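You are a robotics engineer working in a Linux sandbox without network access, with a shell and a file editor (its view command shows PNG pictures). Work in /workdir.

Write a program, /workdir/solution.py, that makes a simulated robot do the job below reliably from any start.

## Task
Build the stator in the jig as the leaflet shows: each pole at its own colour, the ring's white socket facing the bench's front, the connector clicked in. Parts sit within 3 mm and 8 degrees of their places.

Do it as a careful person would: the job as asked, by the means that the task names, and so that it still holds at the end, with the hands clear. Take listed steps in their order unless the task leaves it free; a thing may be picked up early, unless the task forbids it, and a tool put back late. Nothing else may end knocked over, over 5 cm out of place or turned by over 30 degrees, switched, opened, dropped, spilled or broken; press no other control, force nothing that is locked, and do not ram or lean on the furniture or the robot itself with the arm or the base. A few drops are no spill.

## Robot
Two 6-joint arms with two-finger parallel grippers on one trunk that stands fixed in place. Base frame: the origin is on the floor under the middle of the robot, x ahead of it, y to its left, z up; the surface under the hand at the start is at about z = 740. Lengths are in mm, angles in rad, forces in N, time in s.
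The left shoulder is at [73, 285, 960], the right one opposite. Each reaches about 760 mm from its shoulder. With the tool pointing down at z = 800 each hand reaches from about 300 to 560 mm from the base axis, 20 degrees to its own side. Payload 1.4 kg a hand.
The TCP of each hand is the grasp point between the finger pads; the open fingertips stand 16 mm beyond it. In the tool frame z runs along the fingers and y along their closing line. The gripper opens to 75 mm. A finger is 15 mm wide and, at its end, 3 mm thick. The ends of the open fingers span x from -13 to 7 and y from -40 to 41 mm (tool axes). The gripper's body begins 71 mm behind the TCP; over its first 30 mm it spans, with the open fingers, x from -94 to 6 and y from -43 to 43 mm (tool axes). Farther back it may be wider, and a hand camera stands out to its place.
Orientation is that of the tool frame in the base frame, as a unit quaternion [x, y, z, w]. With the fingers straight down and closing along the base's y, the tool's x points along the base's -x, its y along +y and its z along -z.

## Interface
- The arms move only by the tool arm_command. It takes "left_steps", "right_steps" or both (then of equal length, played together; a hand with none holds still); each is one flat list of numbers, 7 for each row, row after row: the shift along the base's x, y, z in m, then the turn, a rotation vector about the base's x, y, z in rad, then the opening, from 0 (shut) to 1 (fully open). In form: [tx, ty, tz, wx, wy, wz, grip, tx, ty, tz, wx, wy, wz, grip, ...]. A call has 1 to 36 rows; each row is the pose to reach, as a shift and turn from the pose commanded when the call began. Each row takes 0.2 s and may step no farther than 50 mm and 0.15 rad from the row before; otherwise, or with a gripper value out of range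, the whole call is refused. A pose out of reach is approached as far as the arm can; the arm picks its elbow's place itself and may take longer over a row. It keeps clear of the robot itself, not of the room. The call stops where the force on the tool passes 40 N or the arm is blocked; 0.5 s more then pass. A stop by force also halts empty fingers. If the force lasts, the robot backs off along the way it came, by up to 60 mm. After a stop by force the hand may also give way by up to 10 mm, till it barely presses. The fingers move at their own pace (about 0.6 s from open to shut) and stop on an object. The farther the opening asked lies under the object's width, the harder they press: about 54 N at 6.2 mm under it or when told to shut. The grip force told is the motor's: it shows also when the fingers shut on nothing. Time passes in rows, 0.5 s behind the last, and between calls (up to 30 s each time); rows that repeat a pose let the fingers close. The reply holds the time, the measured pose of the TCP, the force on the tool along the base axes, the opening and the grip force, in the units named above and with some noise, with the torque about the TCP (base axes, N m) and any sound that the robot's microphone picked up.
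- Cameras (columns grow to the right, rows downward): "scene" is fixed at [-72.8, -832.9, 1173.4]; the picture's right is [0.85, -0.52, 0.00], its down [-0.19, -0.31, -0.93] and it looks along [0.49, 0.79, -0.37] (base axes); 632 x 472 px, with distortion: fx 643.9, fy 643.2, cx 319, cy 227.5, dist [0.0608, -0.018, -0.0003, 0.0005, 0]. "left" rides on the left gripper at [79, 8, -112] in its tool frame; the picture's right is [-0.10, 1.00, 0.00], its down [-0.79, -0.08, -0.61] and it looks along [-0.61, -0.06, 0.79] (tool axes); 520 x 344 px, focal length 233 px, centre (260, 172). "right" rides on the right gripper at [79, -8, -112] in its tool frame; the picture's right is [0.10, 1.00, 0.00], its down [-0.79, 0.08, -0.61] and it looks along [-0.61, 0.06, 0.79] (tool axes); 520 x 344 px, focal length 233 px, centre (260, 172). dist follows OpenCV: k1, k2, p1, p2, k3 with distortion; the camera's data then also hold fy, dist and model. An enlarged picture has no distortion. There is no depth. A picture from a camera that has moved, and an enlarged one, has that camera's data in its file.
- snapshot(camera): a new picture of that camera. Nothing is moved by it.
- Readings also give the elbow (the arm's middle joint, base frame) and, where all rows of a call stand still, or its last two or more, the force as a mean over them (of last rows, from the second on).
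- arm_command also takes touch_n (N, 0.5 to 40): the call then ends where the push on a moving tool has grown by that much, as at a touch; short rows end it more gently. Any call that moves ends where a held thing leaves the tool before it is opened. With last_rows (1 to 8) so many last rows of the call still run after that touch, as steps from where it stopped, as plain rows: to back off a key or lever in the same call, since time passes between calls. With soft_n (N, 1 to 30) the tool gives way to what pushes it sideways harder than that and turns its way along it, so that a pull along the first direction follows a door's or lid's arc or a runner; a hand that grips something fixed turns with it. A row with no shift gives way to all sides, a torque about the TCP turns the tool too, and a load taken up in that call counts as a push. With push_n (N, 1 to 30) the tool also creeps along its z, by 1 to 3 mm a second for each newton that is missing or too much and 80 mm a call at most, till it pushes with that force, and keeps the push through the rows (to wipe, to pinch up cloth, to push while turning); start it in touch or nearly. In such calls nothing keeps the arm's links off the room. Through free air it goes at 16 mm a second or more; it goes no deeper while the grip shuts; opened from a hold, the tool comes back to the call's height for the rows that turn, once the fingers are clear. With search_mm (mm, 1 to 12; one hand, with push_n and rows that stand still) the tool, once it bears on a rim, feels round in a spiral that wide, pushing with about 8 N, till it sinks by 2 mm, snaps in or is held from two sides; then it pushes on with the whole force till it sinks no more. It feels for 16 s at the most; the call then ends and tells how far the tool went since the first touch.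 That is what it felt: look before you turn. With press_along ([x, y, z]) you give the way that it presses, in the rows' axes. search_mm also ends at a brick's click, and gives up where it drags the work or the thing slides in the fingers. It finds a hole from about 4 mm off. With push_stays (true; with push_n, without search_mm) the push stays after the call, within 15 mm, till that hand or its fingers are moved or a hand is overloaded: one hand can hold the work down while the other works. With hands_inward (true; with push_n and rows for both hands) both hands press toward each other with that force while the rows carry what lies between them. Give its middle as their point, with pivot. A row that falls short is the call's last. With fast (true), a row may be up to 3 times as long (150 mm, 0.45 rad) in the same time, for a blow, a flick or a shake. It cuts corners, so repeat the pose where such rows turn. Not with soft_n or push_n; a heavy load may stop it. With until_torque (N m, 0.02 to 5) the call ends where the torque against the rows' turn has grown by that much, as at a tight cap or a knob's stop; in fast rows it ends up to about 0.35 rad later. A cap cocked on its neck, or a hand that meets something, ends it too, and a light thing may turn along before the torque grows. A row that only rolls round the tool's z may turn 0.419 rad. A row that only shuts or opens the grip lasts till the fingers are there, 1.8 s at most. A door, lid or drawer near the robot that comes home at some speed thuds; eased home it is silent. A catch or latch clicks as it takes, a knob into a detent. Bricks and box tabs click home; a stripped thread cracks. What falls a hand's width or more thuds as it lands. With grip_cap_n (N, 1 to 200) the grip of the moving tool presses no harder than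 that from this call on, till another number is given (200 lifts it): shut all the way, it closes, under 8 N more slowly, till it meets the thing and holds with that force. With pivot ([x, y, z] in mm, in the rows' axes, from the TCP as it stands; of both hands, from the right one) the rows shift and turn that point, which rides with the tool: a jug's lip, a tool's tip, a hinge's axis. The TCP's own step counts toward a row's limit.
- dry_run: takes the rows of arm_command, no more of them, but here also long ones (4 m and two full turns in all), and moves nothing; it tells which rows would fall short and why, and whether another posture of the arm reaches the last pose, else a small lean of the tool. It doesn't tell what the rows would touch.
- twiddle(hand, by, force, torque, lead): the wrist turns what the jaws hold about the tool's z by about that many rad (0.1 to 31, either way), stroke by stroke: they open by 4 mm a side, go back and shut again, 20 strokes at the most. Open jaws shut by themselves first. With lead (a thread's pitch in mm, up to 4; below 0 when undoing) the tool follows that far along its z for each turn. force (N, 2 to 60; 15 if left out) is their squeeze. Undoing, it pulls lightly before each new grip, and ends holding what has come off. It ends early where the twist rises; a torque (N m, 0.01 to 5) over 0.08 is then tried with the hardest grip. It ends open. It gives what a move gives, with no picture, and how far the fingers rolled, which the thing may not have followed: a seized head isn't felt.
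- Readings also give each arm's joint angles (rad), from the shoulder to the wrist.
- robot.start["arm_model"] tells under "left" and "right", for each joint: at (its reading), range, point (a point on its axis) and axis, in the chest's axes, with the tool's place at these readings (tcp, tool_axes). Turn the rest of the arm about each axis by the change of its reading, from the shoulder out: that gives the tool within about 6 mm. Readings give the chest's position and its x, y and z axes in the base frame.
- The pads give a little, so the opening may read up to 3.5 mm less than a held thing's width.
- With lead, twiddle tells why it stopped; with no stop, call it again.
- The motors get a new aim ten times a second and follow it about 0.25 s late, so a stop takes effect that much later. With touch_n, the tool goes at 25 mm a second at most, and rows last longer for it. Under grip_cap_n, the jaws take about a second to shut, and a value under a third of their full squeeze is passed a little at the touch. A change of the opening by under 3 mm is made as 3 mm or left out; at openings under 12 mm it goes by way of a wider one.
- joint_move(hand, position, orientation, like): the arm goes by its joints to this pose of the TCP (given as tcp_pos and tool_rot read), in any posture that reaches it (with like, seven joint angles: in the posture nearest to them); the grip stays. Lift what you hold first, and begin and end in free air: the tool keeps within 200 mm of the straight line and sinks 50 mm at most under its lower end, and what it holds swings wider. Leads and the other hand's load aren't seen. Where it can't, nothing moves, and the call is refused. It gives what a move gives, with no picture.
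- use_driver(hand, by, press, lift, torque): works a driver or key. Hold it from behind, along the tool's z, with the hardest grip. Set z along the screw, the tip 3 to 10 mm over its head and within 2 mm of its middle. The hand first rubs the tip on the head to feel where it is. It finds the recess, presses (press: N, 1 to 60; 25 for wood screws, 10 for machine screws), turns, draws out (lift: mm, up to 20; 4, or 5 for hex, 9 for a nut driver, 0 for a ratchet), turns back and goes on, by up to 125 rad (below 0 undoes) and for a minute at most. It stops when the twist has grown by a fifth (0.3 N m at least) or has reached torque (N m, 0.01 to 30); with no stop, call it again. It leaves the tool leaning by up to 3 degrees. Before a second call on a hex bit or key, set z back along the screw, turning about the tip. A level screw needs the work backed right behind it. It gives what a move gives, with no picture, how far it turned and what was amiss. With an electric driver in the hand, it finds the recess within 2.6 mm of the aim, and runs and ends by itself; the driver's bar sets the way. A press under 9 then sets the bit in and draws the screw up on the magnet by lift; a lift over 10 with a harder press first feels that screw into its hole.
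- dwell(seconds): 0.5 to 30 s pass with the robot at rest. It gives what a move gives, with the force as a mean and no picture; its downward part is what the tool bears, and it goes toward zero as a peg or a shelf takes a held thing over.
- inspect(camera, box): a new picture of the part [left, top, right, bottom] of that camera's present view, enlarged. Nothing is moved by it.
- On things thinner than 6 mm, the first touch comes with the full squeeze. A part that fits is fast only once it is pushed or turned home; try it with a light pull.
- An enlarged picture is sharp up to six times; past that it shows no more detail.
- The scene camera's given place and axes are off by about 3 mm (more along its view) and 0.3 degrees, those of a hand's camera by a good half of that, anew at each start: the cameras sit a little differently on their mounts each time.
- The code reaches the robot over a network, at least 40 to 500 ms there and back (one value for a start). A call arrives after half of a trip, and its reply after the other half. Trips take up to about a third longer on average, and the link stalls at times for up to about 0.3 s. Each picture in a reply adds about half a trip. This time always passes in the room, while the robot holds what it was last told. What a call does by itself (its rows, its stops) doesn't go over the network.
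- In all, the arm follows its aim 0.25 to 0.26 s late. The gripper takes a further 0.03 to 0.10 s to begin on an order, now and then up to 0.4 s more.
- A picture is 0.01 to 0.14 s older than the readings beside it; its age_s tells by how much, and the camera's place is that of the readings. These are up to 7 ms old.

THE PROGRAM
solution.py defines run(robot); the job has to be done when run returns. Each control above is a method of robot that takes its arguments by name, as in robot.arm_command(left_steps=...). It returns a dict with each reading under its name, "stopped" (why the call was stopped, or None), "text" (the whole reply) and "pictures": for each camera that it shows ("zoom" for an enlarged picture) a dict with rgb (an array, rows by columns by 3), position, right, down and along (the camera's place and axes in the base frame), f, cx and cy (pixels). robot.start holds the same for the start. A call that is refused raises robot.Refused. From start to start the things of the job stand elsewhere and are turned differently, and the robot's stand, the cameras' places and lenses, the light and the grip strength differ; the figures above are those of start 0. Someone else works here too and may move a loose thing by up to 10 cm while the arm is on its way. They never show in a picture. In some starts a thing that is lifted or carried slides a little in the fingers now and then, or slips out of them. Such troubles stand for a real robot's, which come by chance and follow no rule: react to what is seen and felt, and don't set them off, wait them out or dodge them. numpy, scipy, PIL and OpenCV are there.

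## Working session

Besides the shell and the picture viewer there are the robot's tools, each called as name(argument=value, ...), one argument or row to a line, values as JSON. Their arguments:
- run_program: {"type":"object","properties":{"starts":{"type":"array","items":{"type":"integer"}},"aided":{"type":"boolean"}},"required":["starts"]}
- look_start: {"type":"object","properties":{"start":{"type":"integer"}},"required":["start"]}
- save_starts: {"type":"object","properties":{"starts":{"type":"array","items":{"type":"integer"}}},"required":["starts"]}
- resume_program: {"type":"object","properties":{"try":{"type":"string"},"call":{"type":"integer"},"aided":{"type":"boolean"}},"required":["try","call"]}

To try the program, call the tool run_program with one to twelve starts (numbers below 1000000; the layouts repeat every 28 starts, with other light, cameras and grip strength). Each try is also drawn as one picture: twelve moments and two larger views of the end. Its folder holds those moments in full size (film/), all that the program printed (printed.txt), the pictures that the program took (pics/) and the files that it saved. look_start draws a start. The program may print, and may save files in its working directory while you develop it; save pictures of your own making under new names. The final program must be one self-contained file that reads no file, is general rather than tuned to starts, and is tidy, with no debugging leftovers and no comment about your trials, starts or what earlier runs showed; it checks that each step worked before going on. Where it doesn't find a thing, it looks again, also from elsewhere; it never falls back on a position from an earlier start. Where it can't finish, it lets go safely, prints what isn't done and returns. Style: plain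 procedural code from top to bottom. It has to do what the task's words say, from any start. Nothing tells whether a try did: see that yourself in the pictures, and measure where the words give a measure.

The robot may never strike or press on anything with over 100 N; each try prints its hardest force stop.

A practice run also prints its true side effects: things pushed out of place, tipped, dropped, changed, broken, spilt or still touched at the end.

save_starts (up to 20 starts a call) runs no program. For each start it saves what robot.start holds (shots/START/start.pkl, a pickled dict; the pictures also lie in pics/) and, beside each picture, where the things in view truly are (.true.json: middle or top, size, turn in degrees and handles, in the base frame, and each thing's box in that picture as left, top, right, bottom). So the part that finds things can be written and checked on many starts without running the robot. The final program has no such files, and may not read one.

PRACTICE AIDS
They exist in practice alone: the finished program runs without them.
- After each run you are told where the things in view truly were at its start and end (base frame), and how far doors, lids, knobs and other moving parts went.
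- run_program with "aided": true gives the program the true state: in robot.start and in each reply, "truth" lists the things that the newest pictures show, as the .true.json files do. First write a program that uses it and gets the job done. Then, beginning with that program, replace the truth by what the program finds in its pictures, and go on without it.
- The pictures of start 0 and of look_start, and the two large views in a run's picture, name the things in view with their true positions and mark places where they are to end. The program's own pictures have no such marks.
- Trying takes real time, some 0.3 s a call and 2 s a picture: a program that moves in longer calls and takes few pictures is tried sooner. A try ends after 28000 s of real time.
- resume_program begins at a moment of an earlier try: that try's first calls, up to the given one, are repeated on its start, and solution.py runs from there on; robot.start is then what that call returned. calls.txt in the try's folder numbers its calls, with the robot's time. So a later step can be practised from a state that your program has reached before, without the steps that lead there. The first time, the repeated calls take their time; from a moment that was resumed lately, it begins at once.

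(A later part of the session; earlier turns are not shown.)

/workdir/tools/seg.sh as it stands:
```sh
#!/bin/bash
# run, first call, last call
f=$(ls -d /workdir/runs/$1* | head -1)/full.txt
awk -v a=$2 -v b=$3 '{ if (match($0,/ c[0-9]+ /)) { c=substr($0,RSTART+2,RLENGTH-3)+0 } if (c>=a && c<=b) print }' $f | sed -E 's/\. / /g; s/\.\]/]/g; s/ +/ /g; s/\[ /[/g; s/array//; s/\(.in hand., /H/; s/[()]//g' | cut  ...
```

```bash
cd /workdir && tools/seg.sh 020 0 1010 125 | grep -vE "#[0-9]+ jig q=0.[789]|q=0.[789].*H\[" | cut -c1-125 | awk 'NR<=125'
```

```text
PLAN c728 shell [268.32 -343.27 752.52] up [-0.01 -0.01 1 ] right seat [446.7 -132.85 761 ] effort 0.21 z [0 0 -1] [0 0 -1] q
 move c730 t=610.9 left rows 33 to [210.21 437.8 1001.3 ] err [3 -9 2 -0 2 7] [-1 -0.07 1.15] gap 21.3
 move c731 t=614.1 right rows 11 to [261.7 -341.05 798.41] err [-2 15 11 -8 -1 -1] [-4.9 1.2 -4.59] gap 75.0
 #1 shell q=0.81 [-0.93 2.38 -0.63 0.63 0.24 1.53] 
 move c733 t=616.2 right rows 4 to [261.81 -338.06 781.53] err [3 10 8 -3 -1 2] [-4.11 2.06 -2.88] gap 75.0
 #2 shell q=0.90 [-0.23 0.15 -0.07 0.04 0.1 -0.18] 
 tap c735 miss [-4.37 0.23 -2.91 -0.11 -0.76 0.19] want [-4 -16 0 -5 0 0] got [-7 -30 0 -5 -2 0] gap 75.0
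 #3 shell q=0.90 [-0.86 -0.15 -0.44 0.15 0.12 0.05] 
 move c737 t=619.8 right rows 5 to [260.62 -339.15 764.72] err [-1 8 7 -2 1 3] [-4.31 1.05 -2.2 ] gap 75.0
 #4 shell q=0.86 [1 -0.81 0.52 -0.12 -0.07 -0.18] 
 tap c739 miss [-5.5 1.01 -2.84 -0.15 -0.87 -0.09] want [0 -17 0 -9 0 -4] got [0 -33 -1 -5 0 -3] gap 75.0
 #5 shell q=0.87 [-0.07 0.05 -0.46 -0.02 -0.06 -0.28] 
 tap c741 miss [2.47 -0.65 3.69 0.33 1.24 0.37] want [0 18 0 -4 2 6] got [0 31 3 -5 2 3] gap 75.0
 #6 shell q=0.89 [0.46 0.01 0.38 0.01 -0.09 -0.62] 
 tap c743 miss [-3.78 1.2 -3.05 -0.21 -0.42 0.82] want [0 -17 0 -2 0 9] got [-2 -35 0 -7 0 6] gap 75.0
 #7 shell q=0.87 [-0.27 -0.28 -0.47 0.04 0.02 0.09] 
 tap c745 miss [4.68 -1.04 3.75 0.31 1.96 0.27] want [0 20 0 4 0 3] got [2 28 0 7 0 5] gap 75.0
 #8 shell q=0.89 [-0.34 0.47 0.37 0 0.1 -0.18] 
 tap c747 miss [-1.88 0.28 -1.65 -0.1 0.09 0.28] want [0 -9 0 0 0 0] got [0 -14 0 -2 0 0] gap 75.0
 #9 shell q=0.88 [0.42 -0.07 -0.16 -0.01 -0.06 0.05] 
 tap c749 miss [0.87 -0.35 1.05 0.09 0.92 0.23] want [0 5 0 0 0 0] got [4 14 0 0 0 0] gap 75.0
 #10 shell q=0.87 [0.43 0.68 0.24 -0.03 -0.06 -0.3 ] 
 tap c751 miss [-2 0.33 -1.81 -0.11 0.08 0.76] want [-3 -9 0 0 0 10] got [0 -9 0 0 0 9] gap 75.0
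 #11 shell q=0.88 [-0.01 0.06 -0.03 0.01 -0 0.37] 
 move c754 t=634.6 right rows 4 to [266.7 -339.57 779.86] err [-1 -5 2 -3 -1 0] [0.76 -0.26 0.61] gap 60.2
 move c756 t=641.7 right rows 30 to [444.39 -134.54 815.88] err [1 9 2 -1 -7 4] [-2.24 0.59 -3.91] gap 60.2
 at #14 [2.64 -0.92 27.78 0.07 -0.1 0.08] 
 tap c759 miss [-2.64 0.92 4.22 -0.07 0.1 -0.08] want [-6 -10 0 9 0 0] got [-7 -4 0 6 0 0] gap 60.2
 at #16 [-0.55 -0.15 28.86 -0.04 0.02 -0.39] 
 tap c762 miss [0.52 -1.2 -6.67 -0.43 -0.01 0.39] want [0 16 0 -13 -4 -16] got [-2 26 0 -9 -9 -19] gap 60.2
 at #18 [1.08 1.83 18.07 0.57 -0.89 0.68] 
 tap c765 miss [-1.11 -3.36 4.1 -1.04 0.9 -0.68] want [0 -10 0 0 2 -37] got [2 0 0 0 2 -38] gap 60.2
 at #20 [0.07 0.42 18.09 0.56 -0.74 3.02] 
 tap c768 miss [-0.1 -1.95 4.09 -1.03 0.77 -3.02] want [0 -10 0 0 0 0] got [-2 -8 0 0 0 -2] gap 60.2
 at #22 [-0.01 -1.01 21.38 0.12 -0.76 3.18] 
 dip c771 5.4 [0 20 2 -2 0 0]
 at #24 [0.29 1.85 13.45 0.78 -1.36 3.22] 
 move c774 t=653.1 right rows 4 to [445.39 -134.43 791.38] err [-0 7 -1 1 -7 -5] [-1.24 0.46 -2.78] gap 60.2
 at #26 [-0.37 1.22 3.4 0.42 -0.47 0.02] 
 move c777 t=655.3 right rows 4 to [446.3 -135 786.12] err [3 -0 -4 8 6 1] [-0.32 -0.1 1.36] gap 60.2
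 at #28 [-0.41 1.33 -0.98 0.19 0.29 0.22] 
INSERT c779 True
 move c781 t=659.1 right rows 6 to [445.34 -136.12 814.39] err [0 2 -1 0 -0 0] [-0.02 -0.01 -0.45] gap 68.3
 #30 shell q=0.96 [-0.94 -0.87 -1.26 -0.11 0.05 -0.25] 
SEATED c783 shell True released at [-0.41 1.33 -0.98 0.19 0.29 0.22] now [-0.31 1.25 -1.26 0.09 0.07 -0.25]
PLAN c783 ring [417.5 -423.37 746.24] up [-0.01 0 1 ] right seat [446.7 -132.85 780 ] effort 0.3 z [0.09 0.01 -1 ] [0.08 -0.0
 move c784 t=664.5 right rows 19 to [413.38 -423.16 790.86] err [-1 0 7 -4 -3 -4] [-1.63 0.42 -1.6 ] gap 68.3
 #31 ring q=0.95 [8.31 -0.77 -2.55 -0.24 -0.26 0.14] 
 move c786 t=666.9 right rows 5 to [421.2 -424.57 768.69] err [-4 4 6 -4 -3 -0] [-2.14 -0.32 -2.47] gap 68.3
 #32 ring q=0.92 [-0.46 1 -0.2 -0.06 0.08 -0.07] 
 move c788 t=668.8 right rows 4 to [420.35 -423.28 757.06] err [-3 1 5 1 -3 -4] [-2.55 -0.04 -1.41] gap 68.3
 #33 ring q=0.93 [-0.05 -0.66 -0.1 0.01 -0.07 0.08] 
 tap c790 miss [-2.46 -0.9 -1.32 0.32 -0.38 -0.02] want [0 0 -7 0 0 3] got [0 0 0 0 0 4] gap 68.3
 #34 ring q=0.92 [-0.04 0.04 0.03 0 0.02 -0.09] 
 tap c792 miss [-2.44 -1.03 -1.35 0.34 -0.36 -0.16] want [0 0 -7 0 0 0] got [0 0 -5 0 0 0] gap 68.3
 #35 ring q=0.92 [-0.19 0.12 -0.16 0.03 -0 0.01] 
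 move c795 t=676.0 right rows 4 to [420.68 -423.22 769.91] err [0 -1 2 3 -0 -0] [-1.54 0.51 -0.04] gap 53.8
 move c797 t=680.9 right rows 19 to [443.95 -132.36 816.36] err [-0 9 -9 8 -0 -4] [0.02 -0.27 -1.3 ] gap 53.8
 #38 jig q=1.00 [1.37 1.71 -1.44 -0.03 -0.26 -0.14] 
 at #38 [-1.22 -2.09 17.1 -0.14 0.63 0.39] 
 tap c800 miss [1.22 2.09 -0.1 0.14 -0.63 -0.39] want [3 0 0 -7 0 9] got [4 -2 0 -1 0 9] gap 53.8
 #40 jig q=1.00 [-0.04 0.2 0.78 -0.05 -0.13 -0 ] 
 at #40 [-1.09 -0.22 17.08 0.05 0.58 0.09] 
 move c803 t=685.1 right rows 4 to [443.84 -132.82 805.91] err [-0 5 1 2 2 -3] [-1.16 -1.14 -1.96] gap 53.8
 #42 jig q=1.00 [-0.13 0.59 -0.09 0.06 -0.07 0.13] 
 at #42 [0.14 -1.32 5.34 -0.19 -0.02 0 ] 
 tap c806 miss [1.21 1.86 1.84 0.37 -0.42 -0 ] want [0 -5 0 -3 -6 3] got [0 0 0 -2 -4 5] gap 53.8
 #44 jig q=1.00 [0.33 0.19 0.01 0.06 -0.08 -0.05] 
 at #44 [0.11 -0.4 5.37 0.01 0.04 -0.23] 
 tap c809 miss [1.24 0.94 1.82 0.16 -0.48 0.23] want [0 -5 0 -2 -2 0] got [0 -2 0 -7 -1 0] gap 53.8
 #46 jig q=1.00 [-0.01 -0.34 -0.26 -0.05 -0.04 0 ] 
 at #46 [2.08 0.91 6.35 0.34 -0.37 -0.25] 
 tap c812 miss [-0.76 -0.38 0.86 -0.17 -0.06 0.25] want [0 0 0 4 0 -3] got [0 0 2 4 0 -4] gap 53.8
 #48 jig q=1.00 [-0.67 -0.31 -0.43 -0.05 0.02 0.05] 
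 at #48 [1.02 0.36 6.4 0.21 -0.07 -0.07] 
 dip c815 5.4 [0 13 0 0 0 0]
 at #50 [-1.12 -0.41 1.4 0.03 0.69 -0.04] 
INSERT c817 True
 move c819 t=696.8 right rows 5 to [441.83 -133.43 822.67] err [-1 3 7 -5 0 -1] [-1.24 -0.93 -2.88] gap 61.9
 #51 jig q=1.00 [0.45 -0.27 0.71 -0 0.01 0.01] 
 #52 ring q=0.92 [-0.35 -1.4 -1.22 0.14 0.15 -0.14] 
SEATED c821 ring True released at [-1.12 -0.41 1.4 0.03 0.69 -0.04] now [-0.32 -1.41 -1.22 0.14 0.16 -0.14]
PLAN c821 can [525.58 -163.55 758.83] up [0.01 -0 1 ] right seat [446.7 -132.85 766 ] effort 0.84 z [0.17 0.05 -0.98] [0.17 0
 move c822 t=702.4 right rows 16 to [521.47 -164.03 818.88] err [1 -3 6 -1 0 6] [-1.23 0.41 0.08] gap 38.6
 #53 can q=0.82 [0.94 1.09 -0.77 0.65 0.14 0.57] 
 move c824 t=704.7 right rows 5 to [522.09 -163.08 797.5 ] err [2 2 2 1 -1 2] [-1.51 0.76 -1.35] gap 38.6
 #54 can q=0.82 [-0.22 -0.55 -0.3 -0.02 0.08 -0.32] 
 move c826 t=706.6 right rows 4 to [522.11 -164.36 782.54] err [1 5 3 -2 0 -1] [-1.32 0.01 -3.01] gap 38.6
 #55 can q=0.80 [0.85 -0.28 -0.07 -0.02 -0.1 -0.15] 
 tap c828 miss [-2 -0.87 -2.94 0.05 -0.42 0.27] want [0 0 -12 8 5 3] got [2 0 -12 9 5 2] gap 38.6
 #56 can q=0.80 [-1.14 0.99 -0.28 -0.02 0.12 0.11] 
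 move c831 t=711.9 right rows 4 to [521.66 -164.28 792.43] err [-0 11 1 1 -0 0] [-2.08 -0.59 -4.96] gap 24.4
 move c833 t=715.6 right rows 13 to [441.86 -132.87 853.88] err [4 7 1 3 1 -2] [-2.33 0.42 -3.03] gap 24.4
 at #59 [-2.23 0.47 40.89 -0.6 0.52 0.5 ] 
 move c836 t=718.0 right rows 4 to [442.82 -133.74 838.79] err [0 7 3 2 0 -1] [-2.18 -0.85 -3.28] gap 24.1
 #61 jig q=1.00 [0.9 -0.84 -0.31 0.11 -0.05 -0.2 ] 
 at #61 [-2.35 0.28 26.18 -0.21 0.18 0.03] 
 tap c839 miss [3.64 0.3 2.99 0.41 -0.61 -0.03] want [0 -8 0 -8 0 -24] got [0 -2 0 -7 0 -23] gap 24.1
 at #63 [-0.09 0.15 26.96 -0.28 -0.28 1.29] 
 tap c842 miss [1.36 0.42 2.23 0.46 -0.15 -1.29] want [0 -6 0 -2 0 -3] got [0 -2 0 2 0 -2] gap 24.1
 at #65 [0.17 0.17 27.46 -0.27 -0.29 1.43] 
 dip c845 4.5 [0 11 0 0 0 0]
 at #67 [-1.68 -0.57 23.23 -0.5 0.39 1.43] 
 move c848 t=726.0 right rows 4 to [443.32 -134.07 826.57] err [-1 3 6 -5 -0 -1] [-0.9 -0.85 -2.49] gap 24.1
 at #69 [-2.21 -1.73 13.42 -0.32 0.45 -0.05] 
 move c851 t=728.3 right rows 4 to [443.08 -133.47 816.96] err [1 3 4 -3 2 -0] [-1.26 -0.28 -2.1 ] gap 24.1
 at #71 [-0.61 -0.83 4.8 -0.23 0.12 0.02] 
 move c854 t=730.5 right rows 4 to [443.22 -134.08 811.16] err [0 -0 -2 9 3 -1] [-1.12 -0.88 0.7 ] gap 24.4
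 #72 can q=0.69 [0.04 0.03 0.04 0.02 -0.03 0.03] H[5.94, 0.44, 46.31]
 #73 jig q=1.00 [-0.73 -0.3 -1.02 -0.04 0.13 -0.01] 
 at #73 [-0.6 -0.81 -0.46 -0.24 0.12 0.06] 
INSERT c856 True
 move c858 t=734.4 right rows 6 to [443.76 -134.72 834.68] err [-2 5 -2 2 0 0] [-0.06 -0.91 -1.49] gap 32.2
 #75 can q=0.79 [-0.64 -0.78 -0.25 -0.07 -0.06 0.1 ] 
SEATED c860 can True released at [-0.6 -0.81 -0.46 -0.24 0.12 0.06] now [-0.62 -0.79 -0.25 -0.07 -0.07 0.1 ]
PLAN c860 connector [435.52 -345.06 745.2 ] up [1 -0 0] right seat [424.57 -133.81 791.84] effort 5.35 z [0.05 -0.57 -0.82] [
 move c861 t=743.4 right rows 31 to [432.25 -345.65 786.87] err [2 3 7 1 -7 0] [-3.4 0.74 -2.96] gap 32.2
 #76 connector q=0.82 [4.95 -1.74 0.97 -0.31 0.14 0.55] 
 move c863 t=745.6 right rows 5 to [439.45 -347.28 769.76] err [-0 4 1 -1 -10 1] [-1.15 0.78 -2.7 ] gap 32.2
 #77 connector q=0.79 [0.36 -0.16 0.05 -0.04 -0.03 -0.12] 
 move c865 t=747.4 right rows 4 to [439.67 -348.04 758.67] err [0 -0 6 -5 -4 -1] [-1.31 0.18 -1.33] gap 32.2
 #78 connector q=0.77 [-0.42 0.04 -0.28 -0.05 -0.05 -0.04] 
 tap c867 miss [0.26 -0.89 -1.02 0.16 0.25 0.09] want [2 0 0 -3 8 0] got [3 0 0 -6 0 0] gap 32.2
 #79 connector q=0.78 [0.3 1.09 -0.01 -0.01 -0.05 0.19] 
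 tap c869 miss [0.41 0.17 -1.11 -0.13 0.31 0.07] want [2 0 0 2 8 2] got [2 0 0 2 5 6] gap 32.2
```

View /workdir/runs/020_start0/film.png

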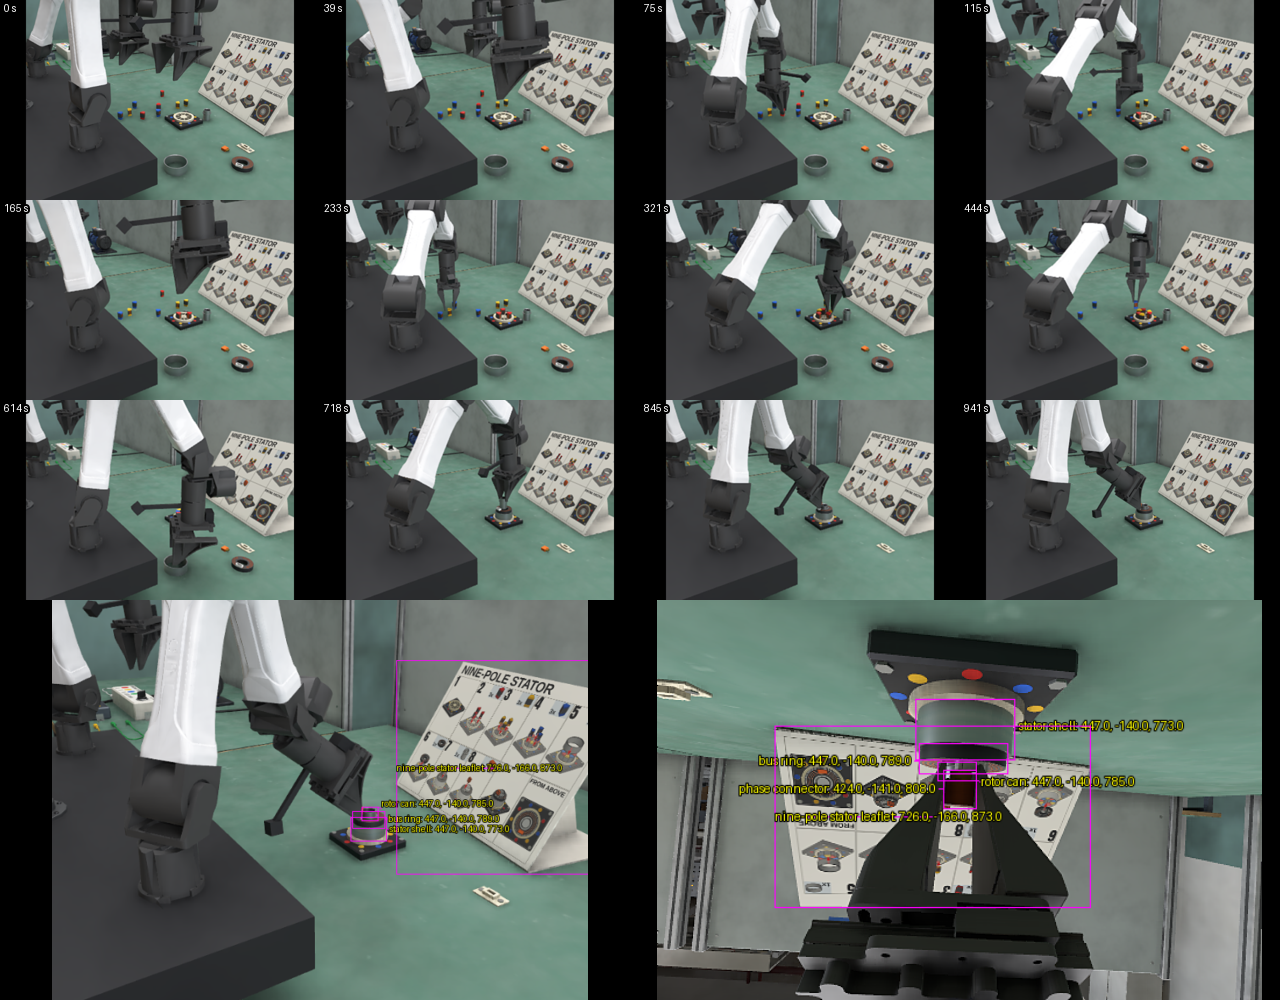

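```bash
cd /workdir && ls && wc -l src/*.py dev/*.py tools/* && cat src/1_geometry.py src/2_shapes.py
```

```text
dev
full.txt
mk.sh
pics
runs
shots
solution.py
src
start0
tmp
tools
   104 src/1_geometry.py
   142 src/2_shapes.py
   199 src/3_pictures.py
   151 src/4_motion.py
   122 src/5_looking.py
   108 src/6_finding.py
   176 src/7_planning.py
    96 src/8_survey.py
   189 src/9_handling.py
    17 src/a_job.py
    97 dev/debug.py
    22 dev/e10.py
    22 dev/e11.py
    20 dev/e13.py
    15 dev/e14.py
    29 dev/e15.py
    16 dev/e9.py
    36 dev/exp.py
    46 dev/kin.py
    10 dev/resume.py
    58 dev/shapes0.py
   247 dev/vis.py
     7 tools/ed.py
    34 tools/ident.py
    11 tools/lib.py
    14 tools/mont.py
    27 tools/plot.py
    17 tools/resume.py
    16 tools/see.py
     4 tools/seg.sh
     9 tools/showlog.py
    18 tools/tapfit.py
    18 tools/tapfit2.py
    17 tools/trackjig.py
  2114 total
"""Builds the nine-pole stator in its jig, guided by the hand cameras.

Each part is located by drawing a model of it onto enlarged pictures. The arms are soft and their joints stick, so
the last millimetres of every approach are made in small taps, with a new look after each. Lengths are in mm.
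"""
import contextlib
import itertools

import cv2
import numpy as np
from scipy.spatial.transform import Rotation as Rot

BENCH_Z = 740.0
UP = np.array([0.0, 0.0, 1.0])


# ---------------------------------------------------------------- poses and kinematics

SHOULDERS = {'left': np.array([60.0, 300.0, 960.0]), 'right': np.array([60.0, -300.0, 960.0])}
SHOULDER_OUT, UPPER_ARM, FOREARM, WRIST_LINK = 20.0, 264.0, 252.24, 74.0
STRAIGHT_ELBOW = 0.24017
WRIST = np.array([-44.0, 0.0, -166.3])
LIMITS = np.array([[-1.7, -1.536, 0.035, -1.536, -1.536, -2.059], [1.7, 2.059, 3.054, 1.536, 1.536, 2.059]])


def rx(a):
    c, s = np.cos(a), np.sin(a)
    return np.array([[1, 0, 0], [0, c, -s], [0, s, c]])


def ry(a):
    c, s = np.cos(a), np.sin(a)
    return np.array([[c, 0, s], [0, 1, 0], [-s, 0, c]])


def rz(a):
    c, s = np.cos(a), np.sin(a)
    return np.array([[c, -s, 0], [s, c, 0], [0, 0, 1]])


def pose(R, p=(0, 0, 0)):
    T = np.eye(4)
    T[:3, :3], T[:3, 3] = R, p
    return T


def shift(x=0.0, y=0.0, z=0.0):
    return pose(np.eye(3), (x, y, z))


def inv(T):
    return pose(T[:3, :3].T, -T[:3, :3].T @ T[:3, 3])


def apply(T, points):
    return np.asarray(points) @ T[:3, :3].T + T[:3, 3]


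def nudged(T, step):
    """The pose shifted, and turned about its own origin, along the base's axes."""
    return pose(Rot.from_rotvec(step[3:]).as_matrix() @ T[:3, :3], T[:3, 3] + step[:3])


def offset(A, B):
    """The step that takes pose B to pose A."""
    return np.r_[A[:3, 3] - B[:3, 3], Rot.from_matrix(A[:3, :3] @ B[:3, :3].T).as_rotvec()]


def apart(A, B):
    """The level distance between two poses."""
    return float(np.hypot(*(A - B)[:2, 3]))


def forward(hand, q):
    """The tool's pose at these six joint angles."""
    pitch = np.cumsum(q[1:4]) - [0, STRAIGHT_ELBOW, 0]
    links = np.array([UPPER_ARM, FOREARM, WRIST_LINK])
    wrist = rz(q[0]) @ [SHOULDER_OUT + links @ np.sin(pitch), 0, links @ np.cos(pitch)]
    R = rz(q[0]) @ ry(pitch[2]) @ rx(q[4]) @ rz(q[5])
    return pose(R, SHOULDERS[hand] + wrist - R @ WRIST)


def inverse(hand, T):
    """The joint angles for this pose of the tool; out of reach, the elbow comes out nearly straight."""
    wrist = apply(T, WRIST) - SHOULDERS[hand]
    swing = np.arctan2(wrist[1], wrist[0])
    R = rz(-swing) @ T[:3, :3]
    pitch = np.arctan2(R[0, 2], R[2, 2]) % (2 * np.pi)
    out = np.hypot(wrist[0], wrist[1]) - SHOULDER_OUT - WRIST_LINK * np.sin(pitch)
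    up = wrist[2] - WRIST_LINK * np.cos(pitch)
    cosine = (out ** 2 + up ** 2 - UPPER_ARM ** 2 - FOREARM ** 2) / (2 * UPPER_ARM * FOREARM)
    bend = np.arccos(min(max(cosine, -1), 0.995))
    lean = np.arctan2(out, up) - np.arctan2(FOREARM * np.sin(bend), UPPER_ARM + FOREARM * np.cos(bend))
    elbow = bend + STRAIGHT_ELBOW
    return np.array([swing, lean, elbow, pitch - lean - elbow,
                     np.arctan2(-R[1, 2], np.hypot(R[1, 0], R[1, 1])), np.arctan2(R[1, 0], R[1, 1])])


def jacobian(hand, q, rider):
    """How a frame that rides with the tool shifts and turns with each joint."""
    T = forward(hand, q) @ rider
    return np.array([offset(forward(hand, q + step) @ rider, T) for step in np.eye(6) * 1e-5]).T / 1e-5


# ---------------------------------------------------------------- shapes

RED, YELLOW, BLUE, ORANGE, LIGHT, DARK, PLAIN, METAL, BENCH = range(9)


def loft(rings, paints):
    """A mesh through closed outlines, listed from below; one paint for each band between two of them."""
    a = np.array(rings, float)
    b = np.roll(a, -1, 1)
    normal = np.cross(b[1:] - a[:-1], a[1:] - b[:-1])
    normal /= np.linalg.norm(normal, axis=2, keepdims=True) + 1e-12
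    paint = np.repeat(np.array(paints)[:, None], a.shape[1], 1)
    upright = np.stack([a[:-1], a[1:], normal, np.roll(normal, 1, 1)], 2).reshape(-1, 4, 3)
    level = np.stack([a[1:-1], b[1:-1], normal[:-1], normal[1:]], 2).reshape(-1, 4, 3)
    return {'faces': np.concatenate([np.stack(t, 2).reshape(-1, 3, 3)
                                     for t in ((a[:-1], b[:-1], b[1:]), (a[:-1], b[1:], a[1:]))]),
            'normals': np.tile(normal.reshape(-1, 3), (2, 1)),
            'paints': np.tile(paint.ravel(), 2),
            'edges': np.concatenate([upright, level]),
            'seams': np.r_[np.zeros(len(upright), bool), (paint[:-1] != paint[1:]).ravel()]}


def joined(meshes):
    return {key: np.concatenate([m[key] for m in meshes]) for key in meshes[0]}


def moved(mesh, T):
    edges = mesh['edges'] @ T[:3, :3].T
    edges[:, :2] += T[:3, 3]
    return dict(mesh, faces=apply(T, mesh['faces']), normals=mesh['normals'] @ T[:3, :3].T, edges=edges)


def turned(profile, paints, sides=36):
    """A solid of revolution from (radius, height) points."""
    a = np.arange(sides) * 2 * np.pi / sides
    return loft([np.c_[r * np.cos(a), r * np.sin(a), np.full(sides, z)] for r, z in profile], paints)


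def stacked(levels, paint, top=None):
    """A closed solid through (outline, height) levels."""
    rings = [np.c_[outline, np.full(len(outline), z)] for outline, z in levels]
    ends = [np.tile(r.mean(0), (len(r), 1)) for r in (rings[0], rings[-1])]
    return loft([ends[0]] + rings + [ends[1]], [paint] * len(rings) + [paint if top is None else top])


def oblong(x0, x1, y0, y1):
    return [(x0, y0), (x1, y0), (x1, y1), (x0, y1)]


def block(x0, x1, y0, y1, z0, z1, bevel, paint, top=None):
    def outline(inset, c):
        a, b, d, e = x0 + inset, x1 - inset, y0 + inset, y1 - inset
        return [(a + c, d), (b - c, d), (b, d + c), (b, e - c), (b - c, e), (a + c, e), (a, e - c), (a, d + c)]
    small, full = outline(bevel, 0.01), outline(0, bevel)
    return stacked([(small, z0), (full, z0 + bevel), (full, z1 - bevel), (small, z1)], paint, top)


def pocket(k):
    """The pose of a pole in the jig's k-th pocket, counted from the front; its colour is k % 3."""
    return pose(rz(np.radians(180 + 40 * k))) @ shift(20.15)


def jig_mesh():
    meshes = [block(-48.6, 48.6, -48.6, 48.6, -15, 0, 2, DARK),
              turned([(35.8, 0), (35.8, 7), (29, 7), (27.77, 5.5), (27.77, 0), (0, 0.02)], [LIGHT] * 4 + [DARK]),
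              turned([(12.34, 0.03), (12.33, 0.03), (12.33, 5.5), (11.12, 7), (0, 7)], [DARK] + [LIGHT] * 3)]
    divider = stacked([(oblong(11, 29, -w, w), z) for w, z in ((1.02, 0.04), (1.02, 5.7), (0.73, 6))], LIGHT)
    for k in range(9):
        meshes.append(moved(turned([(4.96, 0), (4.96, 0.3), (0, 0.3)], [k % 3] * 2, 24), pocket(k) @ shift(22)))
        meshes.append(moved(divider, pose(rz(np.radians(40 * k)))))
    for x, y in itertools.product((-41.75, 41.75), repeat=2):
        meshes.append(moved(turned([(4.5, 0), (4.5, 1.5), (0, 1.5)], [PLAIN, LIGHT], 6), pose(rz(np.pi / 2), (x, y, 0))))
    return joined(meshes)


def pole_mesh(paint):
    head = [(-7.42, -4.4), (5.45, -9.07), (7, 0), (5.45, 9.07), (-7.42, 4.4)]
    foot = [(-7.11, -3.31), (5.7, -7.96), (6.95, 0), (5.7, 7.96), (-7.11, 3.31)]
    return joined([stacked([(foot, 0), (foot, 7)], paint), stacked([(head, 7), (head, 21.94)], PLAIN),
                   stacked([(head, 21.94), (head, 26)], paint)])


def shell_mesh():
    return turned([(28.9, 0), (30.5, 0), (30.5, 23), (28.9, 23), (28, 22), (28, 1), (28.9, 0)], [METAL] * 6, 48)


def ring_mesh():
    tracks = [(r + side, 12.2) for r in (25.09, 22.09, 19.09) for side in (0.66, -0.66)]
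    body = turned([(13.16, 0), (26.5, 0), (27.5, 1), (27.5, 12), *tracks, (14.2, 12), (13.16, 10.9), (13.16, 0),
                   (13.26, 0)], [DARK] * 3 + [DARK, ORANGE] * 3 + [DARK] * 4, 40)
    walls = [(2.35, 4.62, -6.75, 6.75), (-4.62, -2.35, -6.75, 6.75), (-4.62, 4.62, 6.35, 8.62),
             (-4.62, 4.62, -8.62, -6.35)]
    return joined([body] + [moved(block(*wall, -1, 6, 0.4, LIGHT), SOCKET) for wall in walls])


def can_mesh():
    return turned([(0, 0), (11.5, 0), (12.5, 1.2), (12.5, 26), (15.5, 26), (15.5, 28), (12.5, 28), (12.5, 38),
                   (11.3, 38), (10.3, 37), (10.3, 28), (0, 28)], [METAL] * 11)


def connector_mesh():
    return joined([block(-2, 2, -6, 6, 0, 6, 0.4, YELLOW), block(-4.5, 4.5, -8.5, 8.5, 5, 20, 1, ORANGE)])


def finger_mesh(gap):
    return joined([stacked([(oblong(back, 6, *sorted((side * gap / 2, side * (gap / 2 + thick)))), z)
                            for z, back, thick in FINGER], DARK) for side in (1, -1)])


# A finger in the tool's frame: z, the x of its slanted back edge, and its thickness. Its front edge is at x = 6.
FINGER = np.array([(-38, -70, 18), (-14, -36, 8), (0, -22, 5.5), (16, -6.5, 3)])
SOCKET = shift(-21.82, 0, 12)
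POLES = ('red pole', 'yellow pole', 'blue pole')
KINDS = {'jig': {'mesh': jig_mesh(), 'radius': 56, 'height': 7, 'count': 1},
         **{name: {'mesh': pole_mesh(k), 'radius': 10.6, 'height': 26, 'count': 3} for k, name in enumerate(POLES)},
         'shell': {'mesh': shell_mesh(), 'radius': 30.5, 'height': 23, 'count': 1},
         'ring': {'mesh': ring_mesh(), 'radius': 27.5, 'height': 12, 'count': 1},
         'can': {'mesh': can_mesh(), 'radius': 12.5, 'height': 38, 'count': 1},
         'connector': {'mesh': connector_mesh(), 'radius': 9.6, 'height': 20, 'count': 1}}


def rest_way(up, axes, point, depth, width, raised=0):
    """One way for a thing to rest, in its own axes, and how it is then gripped: along one of the axes,
    to this depth under the point."""
    return {'up': up, 'axes': axes, 'point': np.array(point), 'depth': depth, 'width': width, 'raised': raised}


ROUND = [rz(a)[0] for a in np.radians(range(0, 180, 15))]
LYING_POLE = ([rest_way((0.341, 0.94 * s, 0), [(0.986, -0.168 * s, 0)], (0.2, 4.6 * s, 19), 8, 15) for s in (1, -1)]
              + [rest_way((-0.986, 0.168 * s, 0), [(0.168 * s, 0.986, 0)], (-3, 1.4 * s, 19), 8.7, 17) for s in (1, -1)]
              + [rest_way((1, 0, 0), [(0, 1, 0)], (7, 0, 19), 9, 18)])
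RESTS = {'jig': [rest_way(UP, [], (0, 0, 0), 0, 0, raised=-1)],
         **{name: [rest_way(UP, [(1, 0, 0)], (-0.2, 0, 26), depth, 14.4)] + LYING_POLE
            for name, depth in zip(POLES, (8, 5, 5))},
         'shell': [rest_way(UP, ROUND, (0, 0, 23), 12, 61)],
         'ring': [rest_way(UP, ROUND, (0, 0, 12), 7.5, 55)],
         'can': [rest_way(UP, ROUND, (0, 0, 38), 8, 25), rest_way((0.993, 0, 0.12), [(0, 1, 0)], (5, 0, 27.6), 11, 31)],
         'connector': [rest_way(UP, [(0, 1, 0)], (0, 0, 20), 9, 17, raised=4),
                       rest_way((1, 0, 0), [(0, 1, 0)], (4.5, 0, 14.5), 7.5, 17),
                       rest_way((0, 1, 0), [(1, 0, 0)], (0, 8.5, 14), 11, 9)]}
```

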